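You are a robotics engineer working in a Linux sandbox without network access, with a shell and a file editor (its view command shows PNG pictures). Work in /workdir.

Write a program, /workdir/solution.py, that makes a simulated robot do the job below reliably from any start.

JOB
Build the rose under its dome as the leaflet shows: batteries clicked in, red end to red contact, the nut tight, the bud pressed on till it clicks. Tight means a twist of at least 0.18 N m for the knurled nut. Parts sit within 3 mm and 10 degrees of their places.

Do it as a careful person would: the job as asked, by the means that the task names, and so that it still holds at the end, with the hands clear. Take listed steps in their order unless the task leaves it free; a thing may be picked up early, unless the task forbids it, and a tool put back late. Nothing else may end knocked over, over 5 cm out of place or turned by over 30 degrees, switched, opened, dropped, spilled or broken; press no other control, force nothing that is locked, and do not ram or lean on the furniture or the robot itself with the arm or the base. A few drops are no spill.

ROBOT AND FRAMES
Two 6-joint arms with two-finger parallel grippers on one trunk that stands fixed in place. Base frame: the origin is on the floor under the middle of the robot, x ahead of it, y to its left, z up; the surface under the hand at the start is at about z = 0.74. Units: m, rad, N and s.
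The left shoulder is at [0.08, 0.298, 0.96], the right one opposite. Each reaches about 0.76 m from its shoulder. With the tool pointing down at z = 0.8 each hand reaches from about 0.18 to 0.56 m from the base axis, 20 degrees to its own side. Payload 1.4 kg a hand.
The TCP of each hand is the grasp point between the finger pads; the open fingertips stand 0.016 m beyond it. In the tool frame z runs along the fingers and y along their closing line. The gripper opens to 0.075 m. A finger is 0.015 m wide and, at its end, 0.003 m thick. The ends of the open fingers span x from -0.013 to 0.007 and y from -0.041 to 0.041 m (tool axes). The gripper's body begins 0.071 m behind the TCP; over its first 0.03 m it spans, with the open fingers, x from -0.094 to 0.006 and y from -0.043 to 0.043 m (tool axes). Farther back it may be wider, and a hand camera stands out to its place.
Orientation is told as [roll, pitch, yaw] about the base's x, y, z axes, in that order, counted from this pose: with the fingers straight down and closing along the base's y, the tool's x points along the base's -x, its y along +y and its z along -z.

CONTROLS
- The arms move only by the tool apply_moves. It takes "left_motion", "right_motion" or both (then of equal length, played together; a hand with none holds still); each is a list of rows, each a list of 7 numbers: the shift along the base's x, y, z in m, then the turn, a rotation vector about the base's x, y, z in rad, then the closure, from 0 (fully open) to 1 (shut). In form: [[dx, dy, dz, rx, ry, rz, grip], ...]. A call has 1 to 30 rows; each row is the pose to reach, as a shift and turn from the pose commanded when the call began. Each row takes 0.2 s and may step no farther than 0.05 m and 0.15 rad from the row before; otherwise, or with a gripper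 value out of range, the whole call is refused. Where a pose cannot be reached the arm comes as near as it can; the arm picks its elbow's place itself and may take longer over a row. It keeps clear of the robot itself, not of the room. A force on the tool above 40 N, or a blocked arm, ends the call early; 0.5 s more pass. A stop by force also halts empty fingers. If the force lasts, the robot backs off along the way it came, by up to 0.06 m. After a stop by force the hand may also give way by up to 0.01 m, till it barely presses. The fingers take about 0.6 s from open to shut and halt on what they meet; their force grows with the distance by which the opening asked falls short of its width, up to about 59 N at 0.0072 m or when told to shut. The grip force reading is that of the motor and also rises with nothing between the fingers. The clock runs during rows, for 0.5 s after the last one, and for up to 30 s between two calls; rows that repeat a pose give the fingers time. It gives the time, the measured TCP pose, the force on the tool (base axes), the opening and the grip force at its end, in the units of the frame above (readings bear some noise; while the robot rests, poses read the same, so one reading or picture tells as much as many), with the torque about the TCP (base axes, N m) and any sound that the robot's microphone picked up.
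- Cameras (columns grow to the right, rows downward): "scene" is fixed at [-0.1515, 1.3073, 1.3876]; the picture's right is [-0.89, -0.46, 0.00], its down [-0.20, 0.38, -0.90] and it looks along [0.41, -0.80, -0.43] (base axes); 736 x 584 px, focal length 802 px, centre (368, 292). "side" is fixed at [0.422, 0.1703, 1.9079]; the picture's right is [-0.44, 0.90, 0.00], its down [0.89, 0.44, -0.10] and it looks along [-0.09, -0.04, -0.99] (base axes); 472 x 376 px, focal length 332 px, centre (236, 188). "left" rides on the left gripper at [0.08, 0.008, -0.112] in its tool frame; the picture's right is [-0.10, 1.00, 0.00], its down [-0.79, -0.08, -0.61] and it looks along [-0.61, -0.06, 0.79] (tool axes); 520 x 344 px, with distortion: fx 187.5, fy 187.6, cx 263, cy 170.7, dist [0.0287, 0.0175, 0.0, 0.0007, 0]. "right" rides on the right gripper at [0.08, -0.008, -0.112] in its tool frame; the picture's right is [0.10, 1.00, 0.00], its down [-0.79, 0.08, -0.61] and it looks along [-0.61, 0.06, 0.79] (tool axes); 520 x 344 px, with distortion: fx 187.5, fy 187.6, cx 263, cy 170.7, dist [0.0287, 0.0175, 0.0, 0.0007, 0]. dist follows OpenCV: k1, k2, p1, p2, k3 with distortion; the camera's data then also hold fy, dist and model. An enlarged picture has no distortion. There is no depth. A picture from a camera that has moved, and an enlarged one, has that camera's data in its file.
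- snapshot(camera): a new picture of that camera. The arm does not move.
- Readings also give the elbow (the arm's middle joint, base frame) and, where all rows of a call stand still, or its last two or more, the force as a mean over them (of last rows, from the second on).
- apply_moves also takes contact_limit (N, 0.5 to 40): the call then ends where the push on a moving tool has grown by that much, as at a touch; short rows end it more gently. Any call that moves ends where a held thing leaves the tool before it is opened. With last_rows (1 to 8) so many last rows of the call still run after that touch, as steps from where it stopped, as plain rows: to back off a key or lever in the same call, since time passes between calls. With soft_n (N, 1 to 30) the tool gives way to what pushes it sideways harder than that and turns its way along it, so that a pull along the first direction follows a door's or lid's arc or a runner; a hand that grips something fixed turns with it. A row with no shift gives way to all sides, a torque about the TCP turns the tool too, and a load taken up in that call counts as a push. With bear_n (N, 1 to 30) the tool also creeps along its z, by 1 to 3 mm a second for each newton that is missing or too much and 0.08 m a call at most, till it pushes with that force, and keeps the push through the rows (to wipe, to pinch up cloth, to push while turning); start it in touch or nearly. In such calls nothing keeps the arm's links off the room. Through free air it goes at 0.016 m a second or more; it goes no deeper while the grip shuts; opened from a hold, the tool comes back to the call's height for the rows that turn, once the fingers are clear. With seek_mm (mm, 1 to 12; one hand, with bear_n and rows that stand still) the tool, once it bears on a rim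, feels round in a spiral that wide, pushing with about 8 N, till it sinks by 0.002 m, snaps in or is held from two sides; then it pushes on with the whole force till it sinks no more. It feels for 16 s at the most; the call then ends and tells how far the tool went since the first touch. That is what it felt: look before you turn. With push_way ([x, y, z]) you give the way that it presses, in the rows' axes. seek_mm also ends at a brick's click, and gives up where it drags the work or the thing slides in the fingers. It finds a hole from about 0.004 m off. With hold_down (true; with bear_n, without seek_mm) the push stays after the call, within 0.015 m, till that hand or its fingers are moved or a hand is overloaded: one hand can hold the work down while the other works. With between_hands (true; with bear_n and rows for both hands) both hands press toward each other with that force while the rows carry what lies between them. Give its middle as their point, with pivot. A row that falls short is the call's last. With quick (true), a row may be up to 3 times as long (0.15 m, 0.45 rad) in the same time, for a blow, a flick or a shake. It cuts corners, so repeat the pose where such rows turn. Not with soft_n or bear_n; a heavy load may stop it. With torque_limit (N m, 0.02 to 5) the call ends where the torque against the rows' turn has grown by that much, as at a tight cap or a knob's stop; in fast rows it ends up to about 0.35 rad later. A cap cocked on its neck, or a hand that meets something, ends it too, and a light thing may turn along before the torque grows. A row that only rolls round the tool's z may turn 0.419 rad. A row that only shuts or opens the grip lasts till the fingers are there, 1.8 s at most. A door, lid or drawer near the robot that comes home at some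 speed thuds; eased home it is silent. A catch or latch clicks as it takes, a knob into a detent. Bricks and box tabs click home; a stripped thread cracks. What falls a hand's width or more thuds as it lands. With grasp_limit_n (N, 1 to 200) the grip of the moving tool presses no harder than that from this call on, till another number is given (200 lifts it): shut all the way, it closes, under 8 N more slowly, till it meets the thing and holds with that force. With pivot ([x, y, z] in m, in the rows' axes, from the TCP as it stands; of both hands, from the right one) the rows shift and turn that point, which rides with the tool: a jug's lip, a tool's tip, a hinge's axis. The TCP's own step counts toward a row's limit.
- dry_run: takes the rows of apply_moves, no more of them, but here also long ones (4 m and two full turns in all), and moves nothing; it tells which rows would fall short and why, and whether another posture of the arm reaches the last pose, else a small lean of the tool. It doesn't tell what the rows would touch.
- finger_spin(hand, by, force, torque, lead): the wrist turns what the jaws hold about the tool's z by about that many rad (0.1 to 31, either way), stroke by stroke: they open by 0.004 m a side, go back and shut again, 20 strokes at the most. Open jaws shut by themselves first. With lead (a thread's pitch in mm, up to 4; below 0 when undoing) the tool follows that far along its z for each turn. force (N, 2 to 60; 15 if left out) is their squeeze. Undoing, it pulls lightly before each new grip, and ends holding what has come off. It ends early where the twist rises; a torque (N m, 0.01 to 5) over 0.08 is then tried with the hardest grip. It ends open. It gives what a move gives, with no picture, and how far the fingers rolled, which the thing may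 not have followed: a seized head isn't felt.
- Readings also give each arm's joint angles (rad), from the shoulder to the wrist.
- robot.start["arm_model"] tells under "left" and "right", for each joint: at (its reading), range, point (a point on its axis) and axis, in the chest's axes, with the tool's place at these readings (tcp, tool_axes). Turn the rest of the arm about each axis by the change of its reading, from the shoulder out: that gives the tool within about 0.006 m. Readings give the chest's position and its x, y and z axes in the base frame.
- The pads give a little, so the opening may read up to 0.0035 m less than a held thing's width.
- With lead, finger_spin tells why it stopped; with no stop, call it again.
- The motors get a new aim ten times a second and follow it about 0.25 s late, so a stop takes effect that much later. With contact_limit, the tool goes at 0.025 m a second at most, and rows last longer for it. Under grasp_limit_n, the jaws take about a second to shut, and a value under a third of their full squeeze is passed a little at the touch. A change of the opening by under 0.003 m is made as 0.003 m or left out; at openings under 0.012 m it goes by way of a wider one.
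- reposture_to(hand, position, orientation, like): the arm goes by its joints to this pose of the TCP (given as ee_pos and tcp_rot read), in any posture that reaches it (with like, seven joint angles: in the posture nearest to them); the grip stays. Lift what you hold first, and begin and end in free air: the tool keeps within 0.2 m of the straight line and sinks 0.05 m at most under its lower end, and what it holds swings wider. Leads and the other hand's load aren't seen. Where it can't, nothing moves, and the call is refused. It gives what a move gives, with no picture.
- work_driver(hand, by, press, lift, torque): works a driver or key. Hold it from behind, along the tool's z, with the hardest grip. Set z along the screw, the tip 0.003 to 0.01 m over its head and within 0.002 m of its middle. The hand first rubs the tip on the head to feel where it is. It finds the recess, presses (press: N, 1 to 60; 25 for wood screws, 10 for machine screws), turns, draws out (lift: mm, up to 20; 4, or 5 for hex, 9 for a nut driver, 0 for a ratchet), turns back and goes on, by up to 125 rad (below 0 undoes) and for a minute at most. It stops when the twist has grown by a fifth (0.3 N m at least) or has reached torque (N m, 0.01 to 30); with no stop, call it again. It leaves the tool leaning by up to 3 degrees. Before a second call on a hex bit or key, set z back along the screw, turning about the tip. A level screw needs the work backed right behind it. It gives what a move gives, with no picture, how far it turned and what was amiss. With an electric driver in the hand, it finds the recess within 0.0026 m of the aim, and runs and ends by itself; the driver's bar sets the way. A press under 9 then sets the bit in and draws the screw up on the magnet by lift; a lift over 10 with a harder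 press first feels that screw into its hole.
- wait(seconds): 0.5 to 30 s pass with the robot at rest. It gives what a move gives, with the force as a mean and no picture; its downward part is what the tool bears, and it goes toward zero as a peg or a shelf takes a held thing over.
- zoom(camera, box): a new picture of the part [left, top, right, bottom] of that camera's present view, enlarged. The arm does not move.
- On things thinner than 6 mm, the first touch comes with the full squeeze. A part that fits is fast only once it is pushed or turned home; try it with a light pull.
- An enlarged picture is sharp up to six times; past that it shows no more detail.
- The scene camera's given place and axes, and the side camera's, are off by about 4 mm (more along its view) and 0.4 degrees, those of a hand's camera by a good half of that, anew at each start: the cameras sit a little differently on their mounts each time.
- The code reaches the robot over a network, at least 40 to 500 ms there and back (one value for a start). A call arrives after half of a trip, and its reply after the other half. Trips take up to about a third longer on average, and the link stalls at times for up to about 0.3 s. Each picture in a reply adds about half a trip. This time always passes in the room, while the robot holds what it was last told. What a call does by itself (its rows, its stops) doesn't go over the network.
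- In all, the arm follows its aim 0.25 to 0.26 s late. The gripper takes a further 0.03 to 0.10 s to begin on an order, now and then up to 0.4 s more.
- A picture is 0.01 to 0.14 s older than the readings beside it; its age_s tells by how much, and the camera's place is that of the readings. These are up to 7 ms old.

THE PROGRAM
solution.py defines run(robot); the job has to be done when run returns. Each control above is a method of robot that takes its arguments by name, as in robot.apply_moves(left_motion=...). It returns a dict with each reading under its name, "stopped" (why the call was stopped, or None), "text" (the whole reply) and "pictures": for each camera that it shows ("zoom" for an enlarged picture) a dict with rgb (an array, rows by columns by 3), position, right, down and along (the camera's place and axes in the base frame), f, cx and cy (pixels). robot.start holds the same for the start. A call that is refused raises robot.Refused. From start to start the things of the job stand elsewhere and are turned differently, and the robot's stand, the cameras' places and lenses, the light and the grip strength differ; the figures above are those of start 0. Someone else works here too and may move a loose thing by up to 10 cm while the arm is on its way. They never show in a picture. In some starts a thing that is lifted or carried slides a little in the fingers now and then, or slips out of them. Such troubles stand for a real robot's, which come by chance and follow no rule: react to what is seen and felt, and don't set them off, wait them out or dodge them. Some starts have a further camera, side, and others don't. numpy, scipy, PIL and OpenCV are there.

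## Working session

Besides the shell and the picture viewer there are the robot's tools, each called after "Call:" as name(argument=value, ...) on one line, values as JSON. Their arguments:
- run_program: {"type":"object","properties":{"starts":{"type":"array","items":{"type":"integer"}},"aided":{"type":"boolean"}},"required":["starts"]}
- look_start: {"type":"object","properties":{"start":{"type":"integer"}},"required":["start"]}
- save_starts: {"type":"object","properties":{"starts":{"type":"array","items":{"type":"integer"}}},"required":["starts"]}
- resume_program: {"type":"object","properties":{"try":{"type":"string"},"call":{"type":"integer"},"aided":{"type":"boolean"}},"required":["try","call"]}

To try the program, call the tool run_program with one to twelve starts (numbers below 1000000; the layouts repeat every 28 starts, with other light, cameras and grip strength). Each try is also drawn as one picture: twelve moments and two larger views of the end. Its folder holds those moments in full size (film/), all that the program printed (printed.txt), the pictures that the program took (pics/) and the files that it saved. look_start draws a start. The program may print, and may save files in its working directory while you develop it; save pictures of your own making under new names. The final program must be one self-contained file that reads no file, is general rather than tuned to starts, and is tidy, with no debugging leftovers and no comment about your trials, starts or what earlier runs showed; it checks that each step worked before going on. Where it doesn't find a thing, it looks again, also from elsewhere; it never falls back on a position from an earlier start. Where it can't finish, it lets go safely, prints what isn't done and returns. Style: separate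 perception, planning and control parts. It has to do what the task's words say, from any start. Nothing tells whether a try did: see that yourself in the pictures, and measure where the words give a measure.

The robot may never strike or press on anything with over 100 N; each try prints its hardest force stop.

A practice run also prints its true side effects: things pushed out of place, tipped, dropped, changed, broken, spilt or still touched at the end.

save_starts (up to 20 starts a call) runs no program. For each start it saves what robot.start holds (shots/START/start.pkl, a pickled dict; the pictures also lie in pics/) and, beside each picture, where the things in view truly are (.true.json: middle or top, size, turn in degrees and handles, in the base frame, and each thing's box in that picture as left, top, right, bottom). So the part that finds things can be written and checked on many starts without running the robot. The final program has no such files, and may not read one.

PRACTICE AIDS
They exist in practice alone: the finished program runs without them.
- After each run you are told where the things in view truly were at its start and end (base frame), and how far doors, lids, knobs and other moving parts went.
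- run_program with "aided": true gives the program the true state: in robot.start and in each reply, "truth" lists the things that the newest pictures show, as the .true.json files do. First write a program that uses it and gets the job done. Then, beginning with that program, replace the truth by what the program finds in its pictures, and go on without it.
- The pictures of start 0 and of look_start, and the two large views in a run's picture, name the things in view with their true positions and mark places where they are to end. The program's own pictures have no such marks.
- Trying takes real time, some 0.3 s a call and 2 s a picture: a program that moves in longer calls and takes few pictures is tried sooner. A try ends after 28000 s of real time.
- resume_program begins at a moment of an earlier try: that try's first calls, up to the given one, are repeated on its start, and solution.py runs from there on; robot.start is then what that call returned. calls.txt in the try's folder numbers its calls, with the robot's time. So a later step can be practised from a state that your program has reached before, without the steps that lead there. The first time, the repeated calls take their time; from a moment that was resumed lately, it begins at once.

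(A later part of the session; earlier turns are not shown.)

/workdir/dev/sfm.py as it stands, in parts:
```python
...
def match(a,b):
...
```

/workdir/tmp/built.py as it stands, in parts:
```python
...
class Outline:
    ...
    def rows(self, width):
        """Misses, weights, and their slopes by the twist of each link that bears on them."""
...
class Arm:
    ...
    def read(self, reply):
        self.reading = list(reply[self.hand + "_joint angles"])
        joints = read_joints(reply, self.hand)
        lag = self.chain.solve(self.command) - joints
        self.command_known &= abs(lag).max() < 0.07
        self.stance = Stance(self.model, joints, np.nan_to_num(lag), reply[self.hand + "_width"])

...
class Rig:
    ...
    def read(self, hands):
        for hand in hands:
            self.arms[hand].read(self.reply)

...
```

View /workdir/tmp/a.jpg

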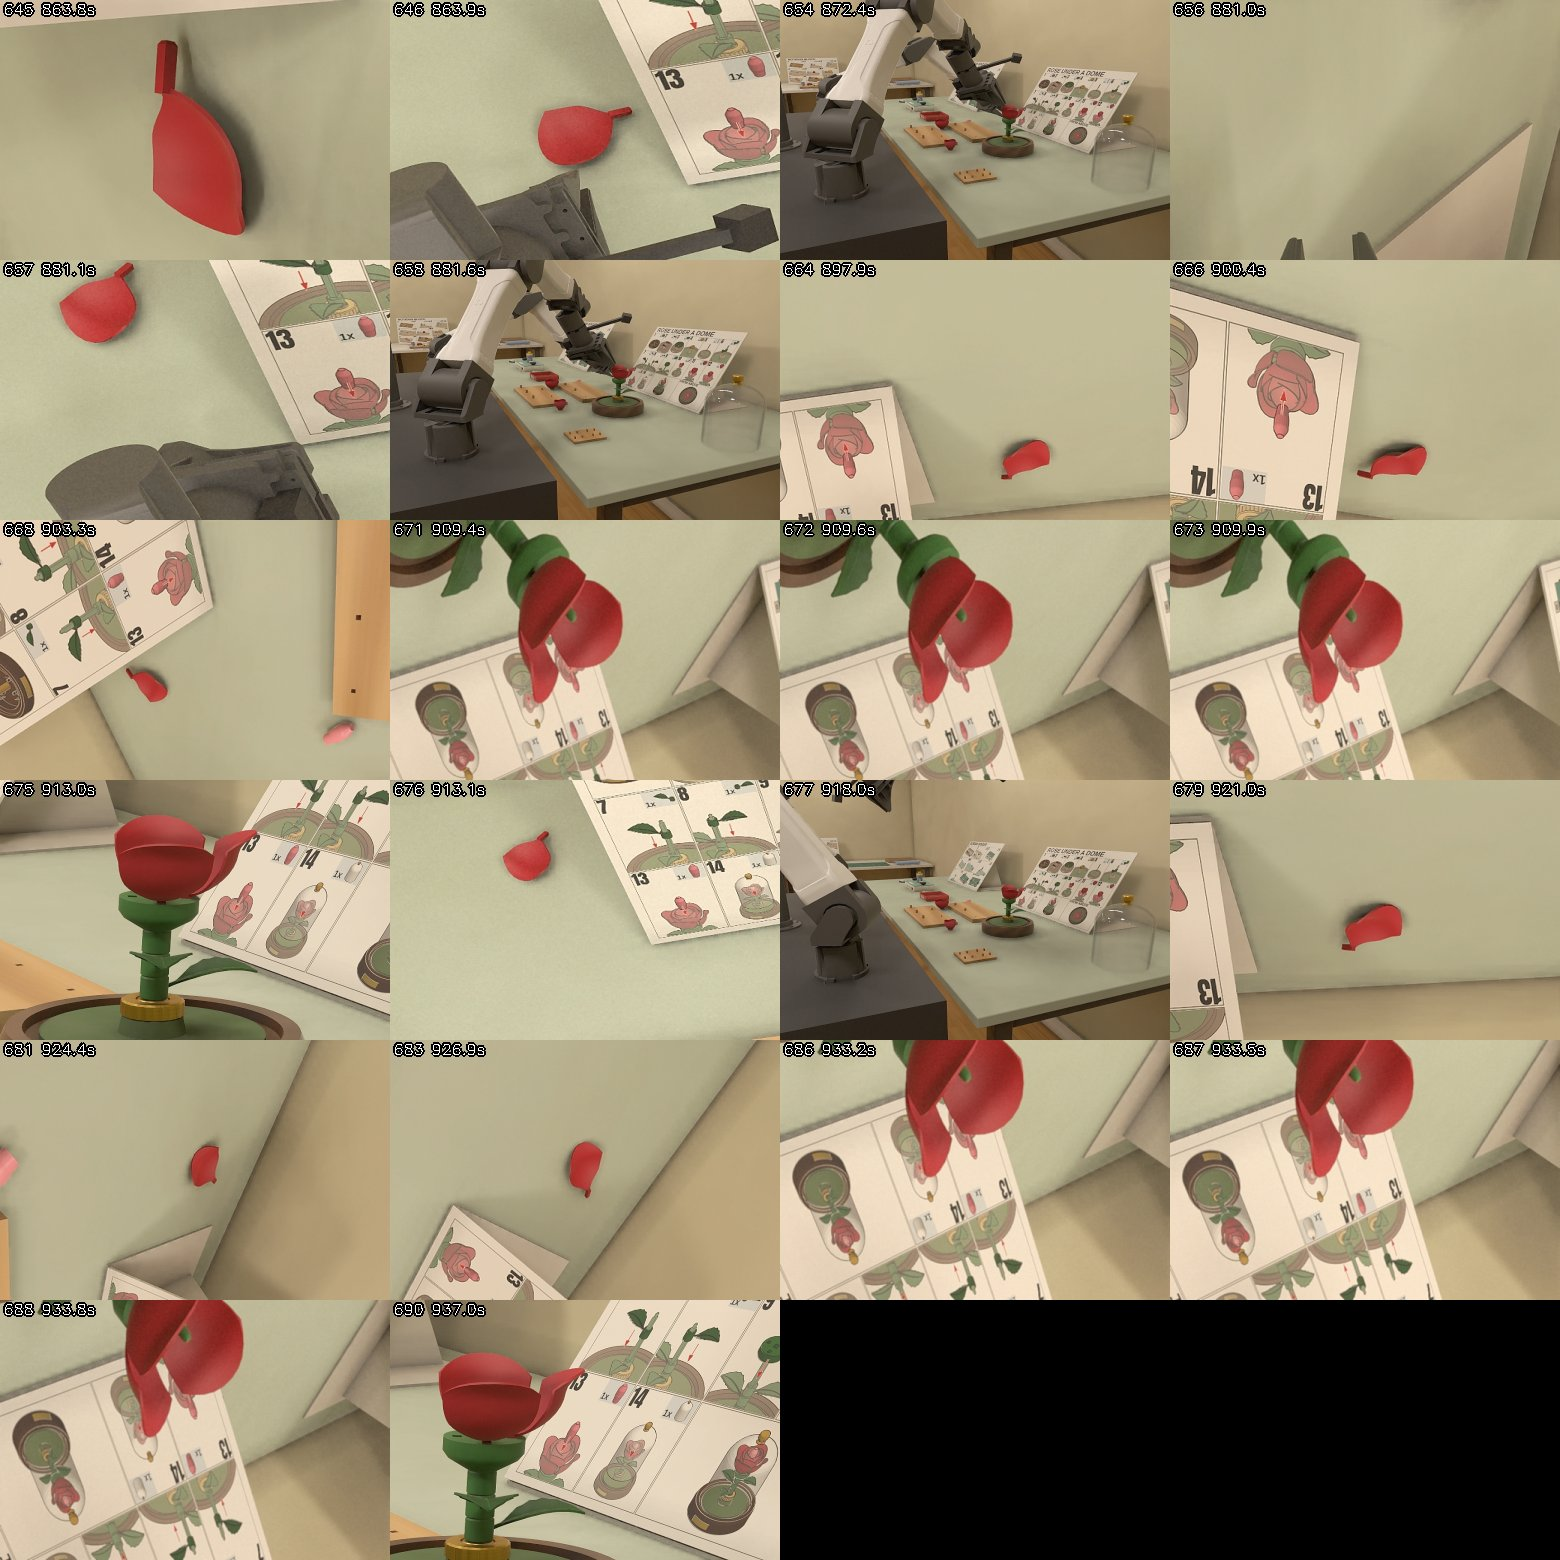

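```bash
cd /workdir; python3 - <<'EOF'
import glob,re,collections
S=collections.Counter(); rows=[]
for f in sorted(glob.glob('runs/0[45]*/notes.txt')):
    L=open(f).read().split('\n')
    for i,l in enumerate(L):
        m=re.match(r'\[(\d+)\] PLAN \w+ petal (\w+) ([\d.]+) ([\d.]+) w ([\d.]+) ?(makeshift)? (.*)',l)
        if not m: continue
        seg=[]
        for s in L[i+1:]:
            if 'PLAN' in s or '] seat' in s or '=====' in s or 'stage' in s: break
            seg.append(s)
        t=' | '.join(seg); w=float(m[5])
        kind='drag' if m[7]!='None' else 'snatch' if m[6] else 'edge' if w>40 else 'tab' if w==4 else 'wall'
        res='missed' if 'missed' in t else 'left' if 'held thing left' in t else 'gone' if 'not where it was' in t else 'way' if 'in the way' in t else 'other' if 'TROUBLE' in t else 'ok'
        e=re.findall(r'elbow ([\d.]+)',t); e=float(e[-1]) if e else None
        S[kind,res]+=1
        if kind in('snatch','edge','drag') and ('shut' in t or kind=='drag'): rows.append((kind,f[5:-10],m[1],m[3],m[4],w,e,res,re.findall(r'shut ([\d.]+)',t)[:1], m[7] if kind=='drag' else ''))
print(sorted(S.items()))
for r in sorted(rows,key=lambda r:(r[0],r[6] or 0)): print(*r)
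EOF
```

```text
[(('drag', 'gone'), 13), (('drag', 'ok'), 29), (('drag', 'other'), 1), (('edge', 'gone'), 1), (('edge', 'ok'), 45), (('snatch', 'gone'), 3), (('snatch', 'left'), 4), (('snatch', 'missed'), 16), (('snatch', 'ok'), 112), (('snatch', 'other'), 3), (('tab', 'gone'), 6), (('tab', 'missed'), 15), (('tab', 'ok'), 182), (('tab', 'way'), 5), (('wall', 'gone'), 2), (('wall', 'ok'), 1)]
drag 041_start62 644 1.7 60.7 0.0 None ok [] [-55.4 23. 0. ]
drag 041_start62 652 0.7 60.8 0.0 None ok [] [-42.4 42.4 0. ]
drag 045_start90 648 1.9 60.7 0.0 None gone [] [-42.4 42.4 0. ]
drag 045_start90 761 2.3 61.3 0.0 None gone [] [-42.4 42.4 0. ]
drag 045_start90 788 1.6 60.9 0.0 None ok [] [-55.4 23. 0. ]
drag 045_start90 791 2.0 62.3 0.0 None other [] [ 0. 60. 0.]
drag 045_start90 813 1.8 60.5 0.0 None gone [] [-55.4 23. 0. ]
drag 045_start90 840 0.6 59.2 0.0 None ok [] [-42.4 42.4 0. ]
drag 045_start97 572 1.0 53.0 0.0 None gone [] [-60. 0. 0.]
drag 045_start97 604 1.0 56.0 0.0 None ok [] [-55.4 23. 0. ]
drag 046_start118 102 0.4 53.1 0.0 None gone [] [-55.4 -23. 0. ]
drag 046_start118 155 1.7 62.7 0.0 None gone [] [-23. 55.4 0. ]
drag 046_start118 200 1.5 62.7 0.0 None ok [] [ 7.7 18.5 0. ]
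drag 046_start118 208 1.7 62.9 0.0 None ok [] [ 7.7 18.5 0. ]
drag 046_start118 216 2.2 61.1 0.0 None gone [] [ 0. 60. 0.]
drag 046_start118 243 1.7 62.7 0.0 None ok [] [ 7.7 18.5 0. ]
drag 046_start118 251 2.7 62.8 0.0 None gone [] [ 0. 60. 0.]
drag 046_start118 278 0.9 62.8 0.0 None ok [] [ 0. 40. 0.]
drag 046_start118 286 0.8 63.3 0.0 None gone [] [-23. 55.4 0. ]
drag 046_start118 313 0.4 57.0 0.0 None ok [] [-42.4 42.4 0. ]
drag 046_start146 102 0.4 59.4 0.0 None ok [] [-55.4 -23. 0. ]
drag 046_start146 154 1.5 62.7 0.0 None gone [] [ 0. 60. 0.]
drag 046_start146 198 2.9 60.7 0.0 None ok [] [-28.3 28.3 0. ]
drag 046_start90 102 0.5 60.3 0.0 None ok [] [-28.3 28.3 0. ]
drag 046_start90 110 0.3 47.7 0.0 None gone [] [-55.4 -23. 0. ]
drag 046_start90 199 2.0 65.8 0.0 None gone [] [ 0. 60. 0.]
drag 046_start90 243 2.4 60.9 0.0 None ok [] [-20. 0. 0.]
drag 046_start97 105 0.3 51.9 0.0 None ok [] [-40. 0. 0.]
drag 050_start118 102 0.4 54.5 0.0 None ok [] [-55.4 23. 0. ]
drag 050_start118 123 1.0 62.7 0.0 None ok [] [ 0. 20. 0.]
drag 050_start118 144 1.1 60.9 0.0 None ok [] [-37. 15.3 0. ]
drag 050_start146 102 0.4 57.3 0.0 None ok [] [-55.4 23. 0. ]
drag 050_start146 151 0.7 59.1 0.0 None ok [] [-28.3 28.3 0. ]
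drag 050_start146 190 1.0 60.2 0.0 None ok [] [-18.5 7.7 0. ]
drag 050_start146 198 0.7 57.3 0.0 None ok [] [-55.4 23. 0. ]
drag 050_start146 206 0.2 43.1 0.0 None ok [] [-55.4 23. 0. ]
drag 050_start174 101 0.4 54.4 0.0 None ok [] [-55.4 23. 0. ]
drag 050_start174 167 0.8 63.3 0.0 None ok [] [-55.4 23. 0. ]
drag 050_start90 102 0.3 54.0 0.0 None gone [] [-55.4 23. 0. ]
drag 050_start90 124 0.5 38.0 0.0 None ok [] [-60. 0. 0.]
drag 050_start90 160 0.7 60.3 0.0 None ok [] [-42.4 42.4 0. ]
drag 050_start97 118 0.3 53.3 0.0 None ok [] [-42.4 42.4 0. ]
drag 053_start184 653 0.4 36.8 0.0 None ok [] [28.3 28.3 0. ]
edge 050_start146 214 5.6 37.0 44.0 0.76 ok ['43.9'] 
edge 041_start95 511 10.7 22.9 44.0 0.85 ok ['43.9'] 
edge 054_start194 504 5.2 36.9 44.0 0.92 ok ['43.3'] 
edge 040_start75 644 0.4 36.3 53.0 0.95 ok ['51.4'] 
edge 052_start169 485 5.0 8.1 44.0 1.01 ok ['43.9'] 
edge 050_start146 136 0.3 35.1 53.0 1.06 ok ['51.9'] 
edge 050_start90 147 0.3 35.6 53.0 1.09 ok ['51.5'] 
edge 050_start174 135 0.3 35.9 53.0 1.1 ok ['51.6'] 
edge 041_start65 499 5.5 36.7 44.0 1.11 ok ['43.5'] 
edge 045_start96 423 10.4 18.9 44.0 1.11 ok ['44.0'] 
edge 040_start53 529 5.2 34.7 44.0 1.15 ok ['43.2'] 
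edge 053_start185 716 10.6 20.5 44.0 1.18 ok ['44.3'] 
edge 054_start197 509 5.0 7.6 44.0 1.39 ok ['43.9'] 
edge 053_start185 680 8.0 7.4 44.0 1.42 ok ['43.9'] 
edge 045_start94 558 13.9 36.8 44.0 1.43 ok ['43.7'] 
edge 054_start213 626 6.2 8.0 44.0 1.44 ok ['43.8'] 
edge 045_start86 576 4.6 18.8 44.0 1.45 ok ['44.1'] 
edge 053_start182 524 4.5 18.1 44.0 1.45 ok ['44.1'] 
edge 040_start67 451 5.2 37.7 44.0 1.49 ok ['43.7'] 
edge 045_start98 560 4.5 17.9 44.0 1.49 ok ['44.3'] 
edge 040_start55 500 5.0 8.1 44.0 1.51 ok ['42.9'] 
edge 052_start180 463 4.6 18.6 44.0 1.53 ok ['44.1'] 
edge 041_start129 782 5.9 9.3 44.0 1.54 ok ['44.1'] 
edge 041_start65 448 10.4 7.2 44.0 1.6 ok ['43.0'] 
edge 052_start177 501 10.4 7.7 44.0 1.61 ok ['44.0'] 
edge 045_start93 772 10.4 8.0 44.0 1.62 ok ['43.9'] 
edge 043_start70 510 4.7 17.8 44.0 1.77 ok ['43.9'] 
edge 043_start119 479 10.6 44.6 44.0 1.88 ok ['44.0'] 
edge 041_start115 714 5.2 24.6 44.0 2.03 ok ['43.9'] 
edge 052_start169 560 5.3 37.2 44.0 2.08 ok ['43.9'] 
edge 054_start197 596 5.3 36.9 44.0 2.08 ok ['43.9'] 
edge 052_start168 552 5.5 37.3 44.0 2.12 ok ['43.7'] 
edge 052_start177 550 5.8 37.2 44.0 2.15 ok ['43.9'] 
edge 044_start83 506 5.0 8.7 44.0 2.22 ok ['43.7'] 
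edge 052_start170 542 4.6 18.8 44.0 2.24 ok ['44.1'] 
edge 054_start191 582 6.6 25.3 44.0 2.26 ok ['43.8'] 
edge 041_start58 520 4.6 18.9 44.0 2.27 ok ['43.8'] 
edge 043_start119 546 5.5 36.8 44.0 2.42 ok ['43.8'] 
snatch 040_start53 578 2.5 50.2 5.4 0.63 missed ['0.0'] 
snatch 041_start65 619 3.2 31.3 2.5 0.64 missed ['0.0'] 
snatch 050_start146 110 0.9 46.5 45.5 0.66 ok ['43.9'] 
snatch 050_start174 122 1.0 44.7 45.3 0.66 ok ['43.8'] 
snatch 046_start111 102 1.6 61.7 2.0 0.68 ok ['1.8'] 
snatch 046_start118 129 0.9 44.7 45.2 0.69 ok ['43.7'] 
snatch 046_start97 113 1.0 46.5 45.4 0.69 ok ['43.7'] 
snatch 050_start90 171 1.3 55.0 2.0 0.69 other ['1.6'] 
snatch 041_start62 522 1.0 44.7 45.2 0.7 ok ['43.9'] 
snatch 045_start97 706 3.7 48.8 3.1 0.7 missed ['0.0'] 
snatch 046_start146 206 1.7 58.6 2.1 0.7 ok ['2.3'] 
snatch 050_start118 131 1.0 44.7 45.3 0.7 ok ['43.9'] 
snatch 050_start174 109 0.9 46.5 45.4 0.7 ok ['43.8'] 
snatch 045_start90 848 2.5 50.5 3.7 0.71 missed ['0.0'] 
snatch 045_start97 612 1.7 47.4 4.1 0.71 left ['2.7'] 
snatch 050_start97 126 0.9 50.7 45.3 0.71 ok ['44.1'] 
snatch 045_start97 713 4.4 56.4 2.2 0.72 missed ['0.0'] 
snatch 050_start146 123 0.9 44.7 45.3 0.72 ok ['43.9'] 
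snatch 045_start90 601 1.7 55.0 4.4 0.73 ok ['2.9'] 
snatch 046_start146 110 0.9 44.7 45.3 0.73 ok ['43.9'] 
snatch 050_start103 126 1.5 51.7 2.3 0.73 ok ['2.0'] 
snatch 046_start90 251 2.8 57.7 2.0 0.74 missed ['0.0'] 
snatch 046_start90 150 2.1 54.5 4.6 0.75 other ['2.6'] 
snatch 046_start103 132 1.3 52.4 2.2 0.76 other ['1.6'] 
snatch 046_start90 137 1.0 46.4 45.7 0.76 ok ['43.8'] 
snatch 050_start118 152 1.4 55.9 2.0 0.76 ok ['1.7'] 
snatch 040_start75 611 1.3 52.4 2.2 0.77 left ['1.3'] 
snatch 045_start97 699 3.3 56.4 3.1 0.77 missed ['0.0'] 
snatch 053_start183 580 0.8 17.8 44.3 0.77 ok ['43.1'] 
snatch 054_start193 775 1.3 51.8 44.5 0.77 ok ['43.0'] 
snatch 050_start118 110 0.9 46.5 45.4 0.78 ok ['43.5'] 
snatch 050_start146 159 1.2 55.9 2.0 0.78 missed ['0.0'] 
snatch 045_start90 509 2.4 62.6 2.5 0.8 ok ['1.0'] 
snatch 045_start97 651 2.5 49.8 3.3 0.81 missed ['0.0'] 
snatch 046_start118 142 1.4 58.5 2.0 0.81 ok ['0.9'] 
snatch 040_start53 589 2.1 38.8 3.5 0.82 left ['1.8'] 
snatch 050_start90 134 0.7 44.1 45.6 0.82 ok ['43.8'] 
snatch 045_start90 561 1.8 55.1 4.5 0.83 missed ['0.0'] 
snatch 046_start118 321 0.9 47.7 45.3 0.83 ok ['43.3'] 
snatch 045_start97 643 2.1 63.0 2.5 0.84 missed ['0.0'] 
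snatch 046_start123 101 1.0 53.1 2.0 0.84 ok ['1.9'] 
snatch 053_start182 566 1.0 52.3 44.8 0.84 ok ['42.9'] 
snatch 052_start180 508 0.8 42.7 45.6 0.86 ok ['43.8'] 
snatch 043_start72 553 0.8 20.3 45.4 0.87 ok ['43.6'] 
snatch 045_start96 495 0.9 48.0 2.0 0.87 ok ['1.5'] 
snatch 045_start90 590 2.0 47.6 4.2 0.89 missed ['0.0'] 
snatch 046_start146 123 1.5 58.5 2.0 0.89 ok ['1.3'] 
snatch 053_start186 504 0.6 36.2 45.3 0.89 ok ['44.1'] 
snatch 045_start96 544 0.6 38.1 4.4 0.91 missed ['0.0'] 
snatch 046_start87 117 1.7 53.7 2.9 0.91 ok ['1.8'] 
snatch 052_start180 569 1.0 45.1 2.1 0.92 ok ['1.4'] 
snatch 053_start190 546 0.5 3.6 44.6 0.92 ok ['43.0'] 
snatch 044_start84 542 0.9 45.4 44.7 0.99 left ['43.6'] 
snatch 045_start93 818 0.2 5.3 45.6 1.0 ok ['43.9'] 
snatch 050_start174 175 1.2 59.3 2.0 1.06 ok ['2.0'] 
snatch 052_start177 646 1.2 43.1 2.3 1.09 ok ['1.5'] 
snatch 043_start298 519 0.7 45.5 44.8 1.13 ok ['43.0'] 
snatch 044_start74 534 0.7 45.5 44.8 1.14 ok ['43.0'] 
snatch 046_start103 103 1.1 53.6 2.0 1.14 missed ['0.0'] 
snatch 041_start103 521 0.5 20.7 45.0 1.17 ok ['43.4'] 
snatch 040_start75 525 0.5 20.7 45.0 1.19 ok ['43.4'] 
snatch 041_start129 827 2.0 20.5 3.3 1.2 missed ['0.0'] 
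snatch 041_start65 628 1.8 36.2 2.9 1.22 missed ['0.0'] 
snatch 041_start65 638 2.6 53.1 2.3 1.25 ok ['1.5'] 
snatch 041_start62 428 0.5 3.8 45.5 1.28 ok ['43.7'] 
snatch 045_start90 455 0.4 3.8 45.6 1.28 ok ['43.8'] 
snatch 041_start95 631 0.9 52.9 2.0 1.32 ok ['2.0'] 
snatch 044_start81 641 2.2 50.2 5.4 1.39 ok ['2.9'] 
snatch 041_start60 574 1.0 47.3 2.0 1.4 ok ['1.6'] 
snatch 045_start88 517 1.0 42.3 2.2 1.41 ok ['1.3'] 
snatch 041_start129 840 2.5 26.6 43.8 1.42 ok ['42.8'] 
snatch 054_start192 572 1.3 29.2 13.8 1.44 ok ['12.6'] 
snatch 045_start93 868 1.3 47.7 44.8 1.47 ok ['43.5'] 
snatch 043_start119 590 0.9 42.2 2.2 1.49 ok ['1.8'] 
snatch 041_start95 558 0.6 37.6 45.7 1.53 ok ['44.1'] 
snatch 044_start74 622 1.2 44.5 4.6 1.54 ok ['2.9'] 
snatch 053_start186 553 0.8 44.1 4.2 1.54 ok ['2.8'] 
snatch 052_start173 536 1.0 46.6 2.1 1.56 ok ['1.8'] 
snatch 041_start117 560 1.0 46.6 2.1 1.57 ok ['1.9'] 
snatch 053_start184 694 0.9 29.0 45.6 1.58 ok ['43.8'] 
snatch 043_start70 586 0.9 50.4 45.3 1.6 ok ['43.4'] 
snatch 043_start71 517 1.6 22.9 44.7 1.6 ok ['43.2'] 
snatch 043_start298 481 0.6 36.2 45.3 1.68 ok ['43.8'] 
snatch 045_start98 597 2.5 54.5 5.5 1.72 ok ['2.9'] 
snatch 053_start189 615 0.8 26.6 44.6 1.72 ok ['43.0'] 
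snatch 041_start62 571 2.5 64.4 2.4 1.74 ok ['0.7'] 
snatch 043_start302 585 0.6 5.3 44.6 1.79 ok ['42.9'] 
snatch 041_start103 631 1.3 58.5 2.0 1.8 ok ['1.3'] 
snatch 040_start75 576 1.0 44.0 2.2 1.82 ok ['1.3'] 
snatch 054_start191 477 0.4 2.4 4.6 1.82 ok ['2.9'] 
snatch 054_start194 574 0.3 9.3 45.4 1.84 ok ['44.0'] 
snatch 053_start186 588 1.1 42.3 2.3 1.85 ok ['1.4'] 
snatch 043_start298 569 1.2 45.1 4.6 1.86 ok ['2.8'] 
snatch 043_start301 522 0.7 26.6 44.7 1.89 ok ['42.9'] 
snatch 044_start79 534 1.4 36.6 4.2 1.91 ok ['2.9'] 
snatch 040_start55 545 1.3 52.0 2.8 1.92 ok ['1.8'] 
snatch 041_start62 660 2.0 53.2 4.9 1.94 ok ['3.0'] 
snatch 044_start83 550 1.3 52.0 2.7 1.94 ok ['1.7'] 
snatch 040_start54 575 0.7 46.7 4.4 1.96 ok ['2.7'] 
snatch 040_start56 574 1.1 43.0 4.5 1.97 ok ['2.9'] 
snatch 040_start67 543 0.6 37.6 45.7 1.97 ok ['44.2'] 
snatch 044_start82 584 1.1 48.1 4.6 1.97 ok ['2.9'] 
snatch 045_start93 936 1.6 44.8 2.5 1.97 ok ['1.9'] 
snatch 044_start84 607 0.9 40.5 4.9 2.0 ok ['2.9'] 
snatch 040_start67 577 1.0 50.4 2.0 2.01 ok ['1.2'] 
snatch 045_start94 609 2.0 49.7 4.7 2.01 ok ['1.1'] 
snatch 044_start79 569 2.0 21.6 4.9 2.02 ok ['2.9'] 
snatch 041_start65 550 0.4 20.9 45.4 2.08 ok ['43.7'] 
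snatch 041_start65 672 0.4 13.1 45.5 2.15 ok ['44.0'] 
snatch 044_start74 498 0.6 36.2 45.3 2.15 ok ['43.9'] 
snatch 040_start56 539 1.0 51.1 45.3 2.19 ok ['43.9'] 
snatch 041_start115 857 1.7 53.7 2.9 2.22 ok ['1.4'] 
snatch 045_start96 614 1.0 46.5 45.0 2.23 ok ['43.3'] 
snatch 043_start72 603 0.9 44.1 44.6 2.32 ok ['43.2'] 
snatch 041_start103 586 1.1 53.6 2.0 2.36 ok ['1.6'] 
snatch 040_start52 581 1.5 39.1 58.0 2.4 ok ['57.3'] 
snatch 052_start177 585 0.2 5.3 45.6 2.51 ok ['43.9'] 
snatch 054_start213 682 0.5 10.0 45.3 2.54 ok ['43.8'] 
snatch 044_start80 581 1.4 35.6 14.5 2.58 ok ['12.4'] 
snatch 052_start168 593 1.1 53.3 45.3 2.74 ok ['43.7'] 
```

```bash
cd /workdir; wc -l solution.py src/*.py; cmp solution.py tmp/solution_055.py && echo same; grep -n "def make_do" -A75 src/planner.py
```

```text
  4195 solution.py
    91 src/armmodel.py
   263 src/bench.py
   223 src/calibration.py
    74 src/cameras.py
   152 src/collision.py
    55 src/colours.py
   251 src/control.py
   260 src/fitter.py
   181 src/fitting.py
   106 src/geometry.py
   212 src/grasps.py
   332 src/job.py
   106 src/kinematics.py
    56 src/leaflet.py
   104 src/meshes.py
   485 src/planner.py
    51 src/robotshape.py
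   143 src/scout.py
   148 src/screwing.py
   165 src/shapes.py
   195 src/sight.py
   257 src/skills.py
   268 src/spotting.py
    69 src/survey.py
   126 src/views.py
  8568 total
same
376:    def make_do(self, part):
377-        """A good makeshift pinch or else a good drag, or None; a part may shoot out of a poor one."""
378-        moves = ((way(part), most) for way, most in ((self.snatch, POOR_SNATCH), (self.drag, POOR_DRAG)))
379-        return next((move for move, most in moves if move and move.cost < most), None)
380-
381-    def confirm(self, move, part):
382-        """The same grasp on the part at this pose, if it can still be had, or None."""
383-        picks = Picks(self.models[move.hand], self.obstacles[move.hand], part[None], [move.grasp], SCANT)
384-        picks.bounds[:] = picks.reach(part[None] @ move.grasp.pose)
385-        return picks.best(0)
386-
387-    def press(self):
388-        """How a hand presses the part home, with the arm as stiff as may be, or None."""
389-        spots, grasps, moves = pose(self.thing.top) @ COVER.turns, presses(self.kind), []
390-        for hand, model in self.models.items():
391-            ways = Places(model, self.obstacles[hand], spots, grasps, 0.06, LIFT, np.array([-MM, MM]))
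392-            moves += [move.dearer(500 * model.give(model.solve(move.tool), UP))
393-                      for move in filter(None, map(ways.best, range(len(grasps))))]
394-        for move in moves:
395-            move.opening *= move.grasp.width > 0
396-        return min(moves, key=lambda move: move.cost, default=None)
397-
398-    def rest_poses(self, spots):
399-        rests = [shifted(rest, -apply(rest, self.kind.mesh.middle) * (1, 1, 0)) for rest in self.kind.rests]
400-        return np.array([pose(spot) @ at(yaw=yaw) @ rest for spot in spots for rest in rests
401-                         for yaw in (range(0, 360, 20) if abs(rest[2, 2]) < 0.99 else range(0, 90, 30))]).reshape(-1, 4, 4)
402-
403-    def put_down_bounds(self, hand):
404-        """For each grasp, how well the hand could set the part down at rest before itself."""
405-        parts = self.rest_poses([(0.42, 0.05 * self.models[hand].chain.side, TABLE_HEIGHT)])
406-        parts = (parts[:, None] @ self.kind.turns[::max(1, len(self.kind.turns) // 12)]).reshape(-1, 4, 4)
407-        least = Places(self.models[hand], None, parts, self.grasps, 0.05, LIFT, np.array([2 * MM])).least
408-        return np.minimum(least, 3)
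409-
410-    def free_spots(self, count=10):
411-        """Bare places on the table, as wide apart and as roomy as may be."""
412-        spots = np.stack(np.meshgrid(np.arange(0.24, 0.6, 0.015), np.arange(-0.35, 0.35, 0.015), [TABLE_HEIGHT]), -1).reshape(-1, 3)
413-        ground = np.vstack([surface(*shape)[::3] for shape in self.shapes]) * (1, 1, 0)
414-        room = cKDTree(ground).query(spots * (1, 1, 0))[0]
415-        room = np.minimum(room, [cv2.pointPolygonTest(self.bench.corners, spot[:2], True) - 0.01 for spot in spots])
416-        worth = np.minimum(room - self.kind.footprint, 0.04)
417-        worth = np.where(worth > 5 * MM, worth + 0.06 - 0.1 * np.linalg.norm(spots[:, :2] - (0.4, 0), axis=1), 0)
418-        chosen = []
419-        while len(chosen) < count and worth.max() > 0:
420-            chosen.append(spots[worth.argmax()])
421-            worth[np.linalg.norm(spots - chosen[-1], axis=1) < 0.06] = 0
422-        return chosen
423-
424-    def downs(self, hand, held, parts):
425-        """The ways to set the held part down in these poses."""
426-        laid = (parts[:, None] @ self.kind.turns).reshape(-1, 4, 4)
427-        return Places(self.models[hand], self.obstacles[hand], laid, [held], SCANT, LIFT, np.array([2 * MM]))
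428-
429-    def put_away(self, hand, held, part):
430-        """How this hand gets rid of the part on a bare spot, or None.
431-
432-        It lays it at rest if it can, else as it is held now, else as it hangs with the fingers pointing down.
433-        """
434-        spots, choices = self.free_spots(), []
435-        for rise, held_so in itertools.product((0, 6, 15, 30), (part, at(pitch=180) @ inverse(held.settled))):
436-            hanging = pose(matrix=held_so[:3, :3]) @ pose(-self.kind.mesh.middle)
437-            hanging[2, 3] += rise * MM - apply(hanging, self.kind.mesh.points)[:, 2].min()
438-            choices.append(np.array([pose(spot) @ at(yaw=yaw) @ hanging for spot in spots for yaw in range(0, 360, 30)]))
439-        for parts in (self.rest_poses(spots), *choices) if spots else ():
440-            downs = self.downs(hand, held, parts)
441-            move = lowest(downs.bounds[0, :, 0], lambda index: downs.settle(0, index, 0), 40)
442-            if move:
443-                return move
444-        return None
445-
446-    def stage(self, hand, held):
447-        """How this hand sets the part down so that it can be seated from there, or None."""
448-        parts, turns = self.rest_poses(self.free_spots()), self.kind.turns
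449-        if not len(parts):
450-            return None
451-        downs = self.downs(hand, held, parts)
```

```bash
cd /workdir; ls runs 2>/dev/null | tail -30; ls; ls dev
```

```text
051_start215
051_start27
052_start168
052_start169
052_start170
052_start173
052_start176
052_start177
052_start178
052_start180
053_start182
053_start183
053_start184
053_start185
053_start186
053_start188
053_start189
053_start190
054_start191
054_start192
054_start193
054_start194
054_start197
054_start213
055_start560
055_start562
055_start564
055_start567
055_start569
055_start571
__pycache__
dev
mont.py
pics
runs
shots
solution.py
src
start0
tmp
__pycache__
basic.py
build.py
calib_log.py
calls.py
colors.py
d_survey.py
devjob.py
draw.py
drift.py
drops.py
ed.py
fake.py
far.py
fitflex.py
full.py
harness.py
lagplot.py
lags.py
layouts.py
look.py
looks.py
m_arm.py
m_base.py
m_boards.py
m_bud.py
m_calyx.py
m_dome.py
m_grip.py
m_grip2.py
m_grip3.py
m_label.py
m_lay.py
m_leaf.py
m_leaflet.py
m_ortho.py
m_petal.py
m_petal2.py
m_rest.py
m_ring.py
m_stand.py
mem.py
mem2.py
mfit.py
offs.py
pba.py
picks.py
pics.py
resurvey.py
runs.txt
s_battery.py
s_first.py
s_rest.py
sfm.py
show.py
smoke.sh
snaps.py
summary.sh
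sweep.sh
t.py
t10.py
t11.py
t12.py
t13.py
t2.py
t20.py
t21.py
t22.py
t23.py
t24.py
t3.py
t30.py
t31.py
t32.py
t33.py
t34.py
t4.py
t5.py
t6.py
t7.py
t8.py
t9.py
t_cal.py
t_det.py
t_fric.py
t_kin.py
t_off.py
t_plan.py
t_stick.py
t_stiff.py
t_trim.py
t_x.py
why.py
```

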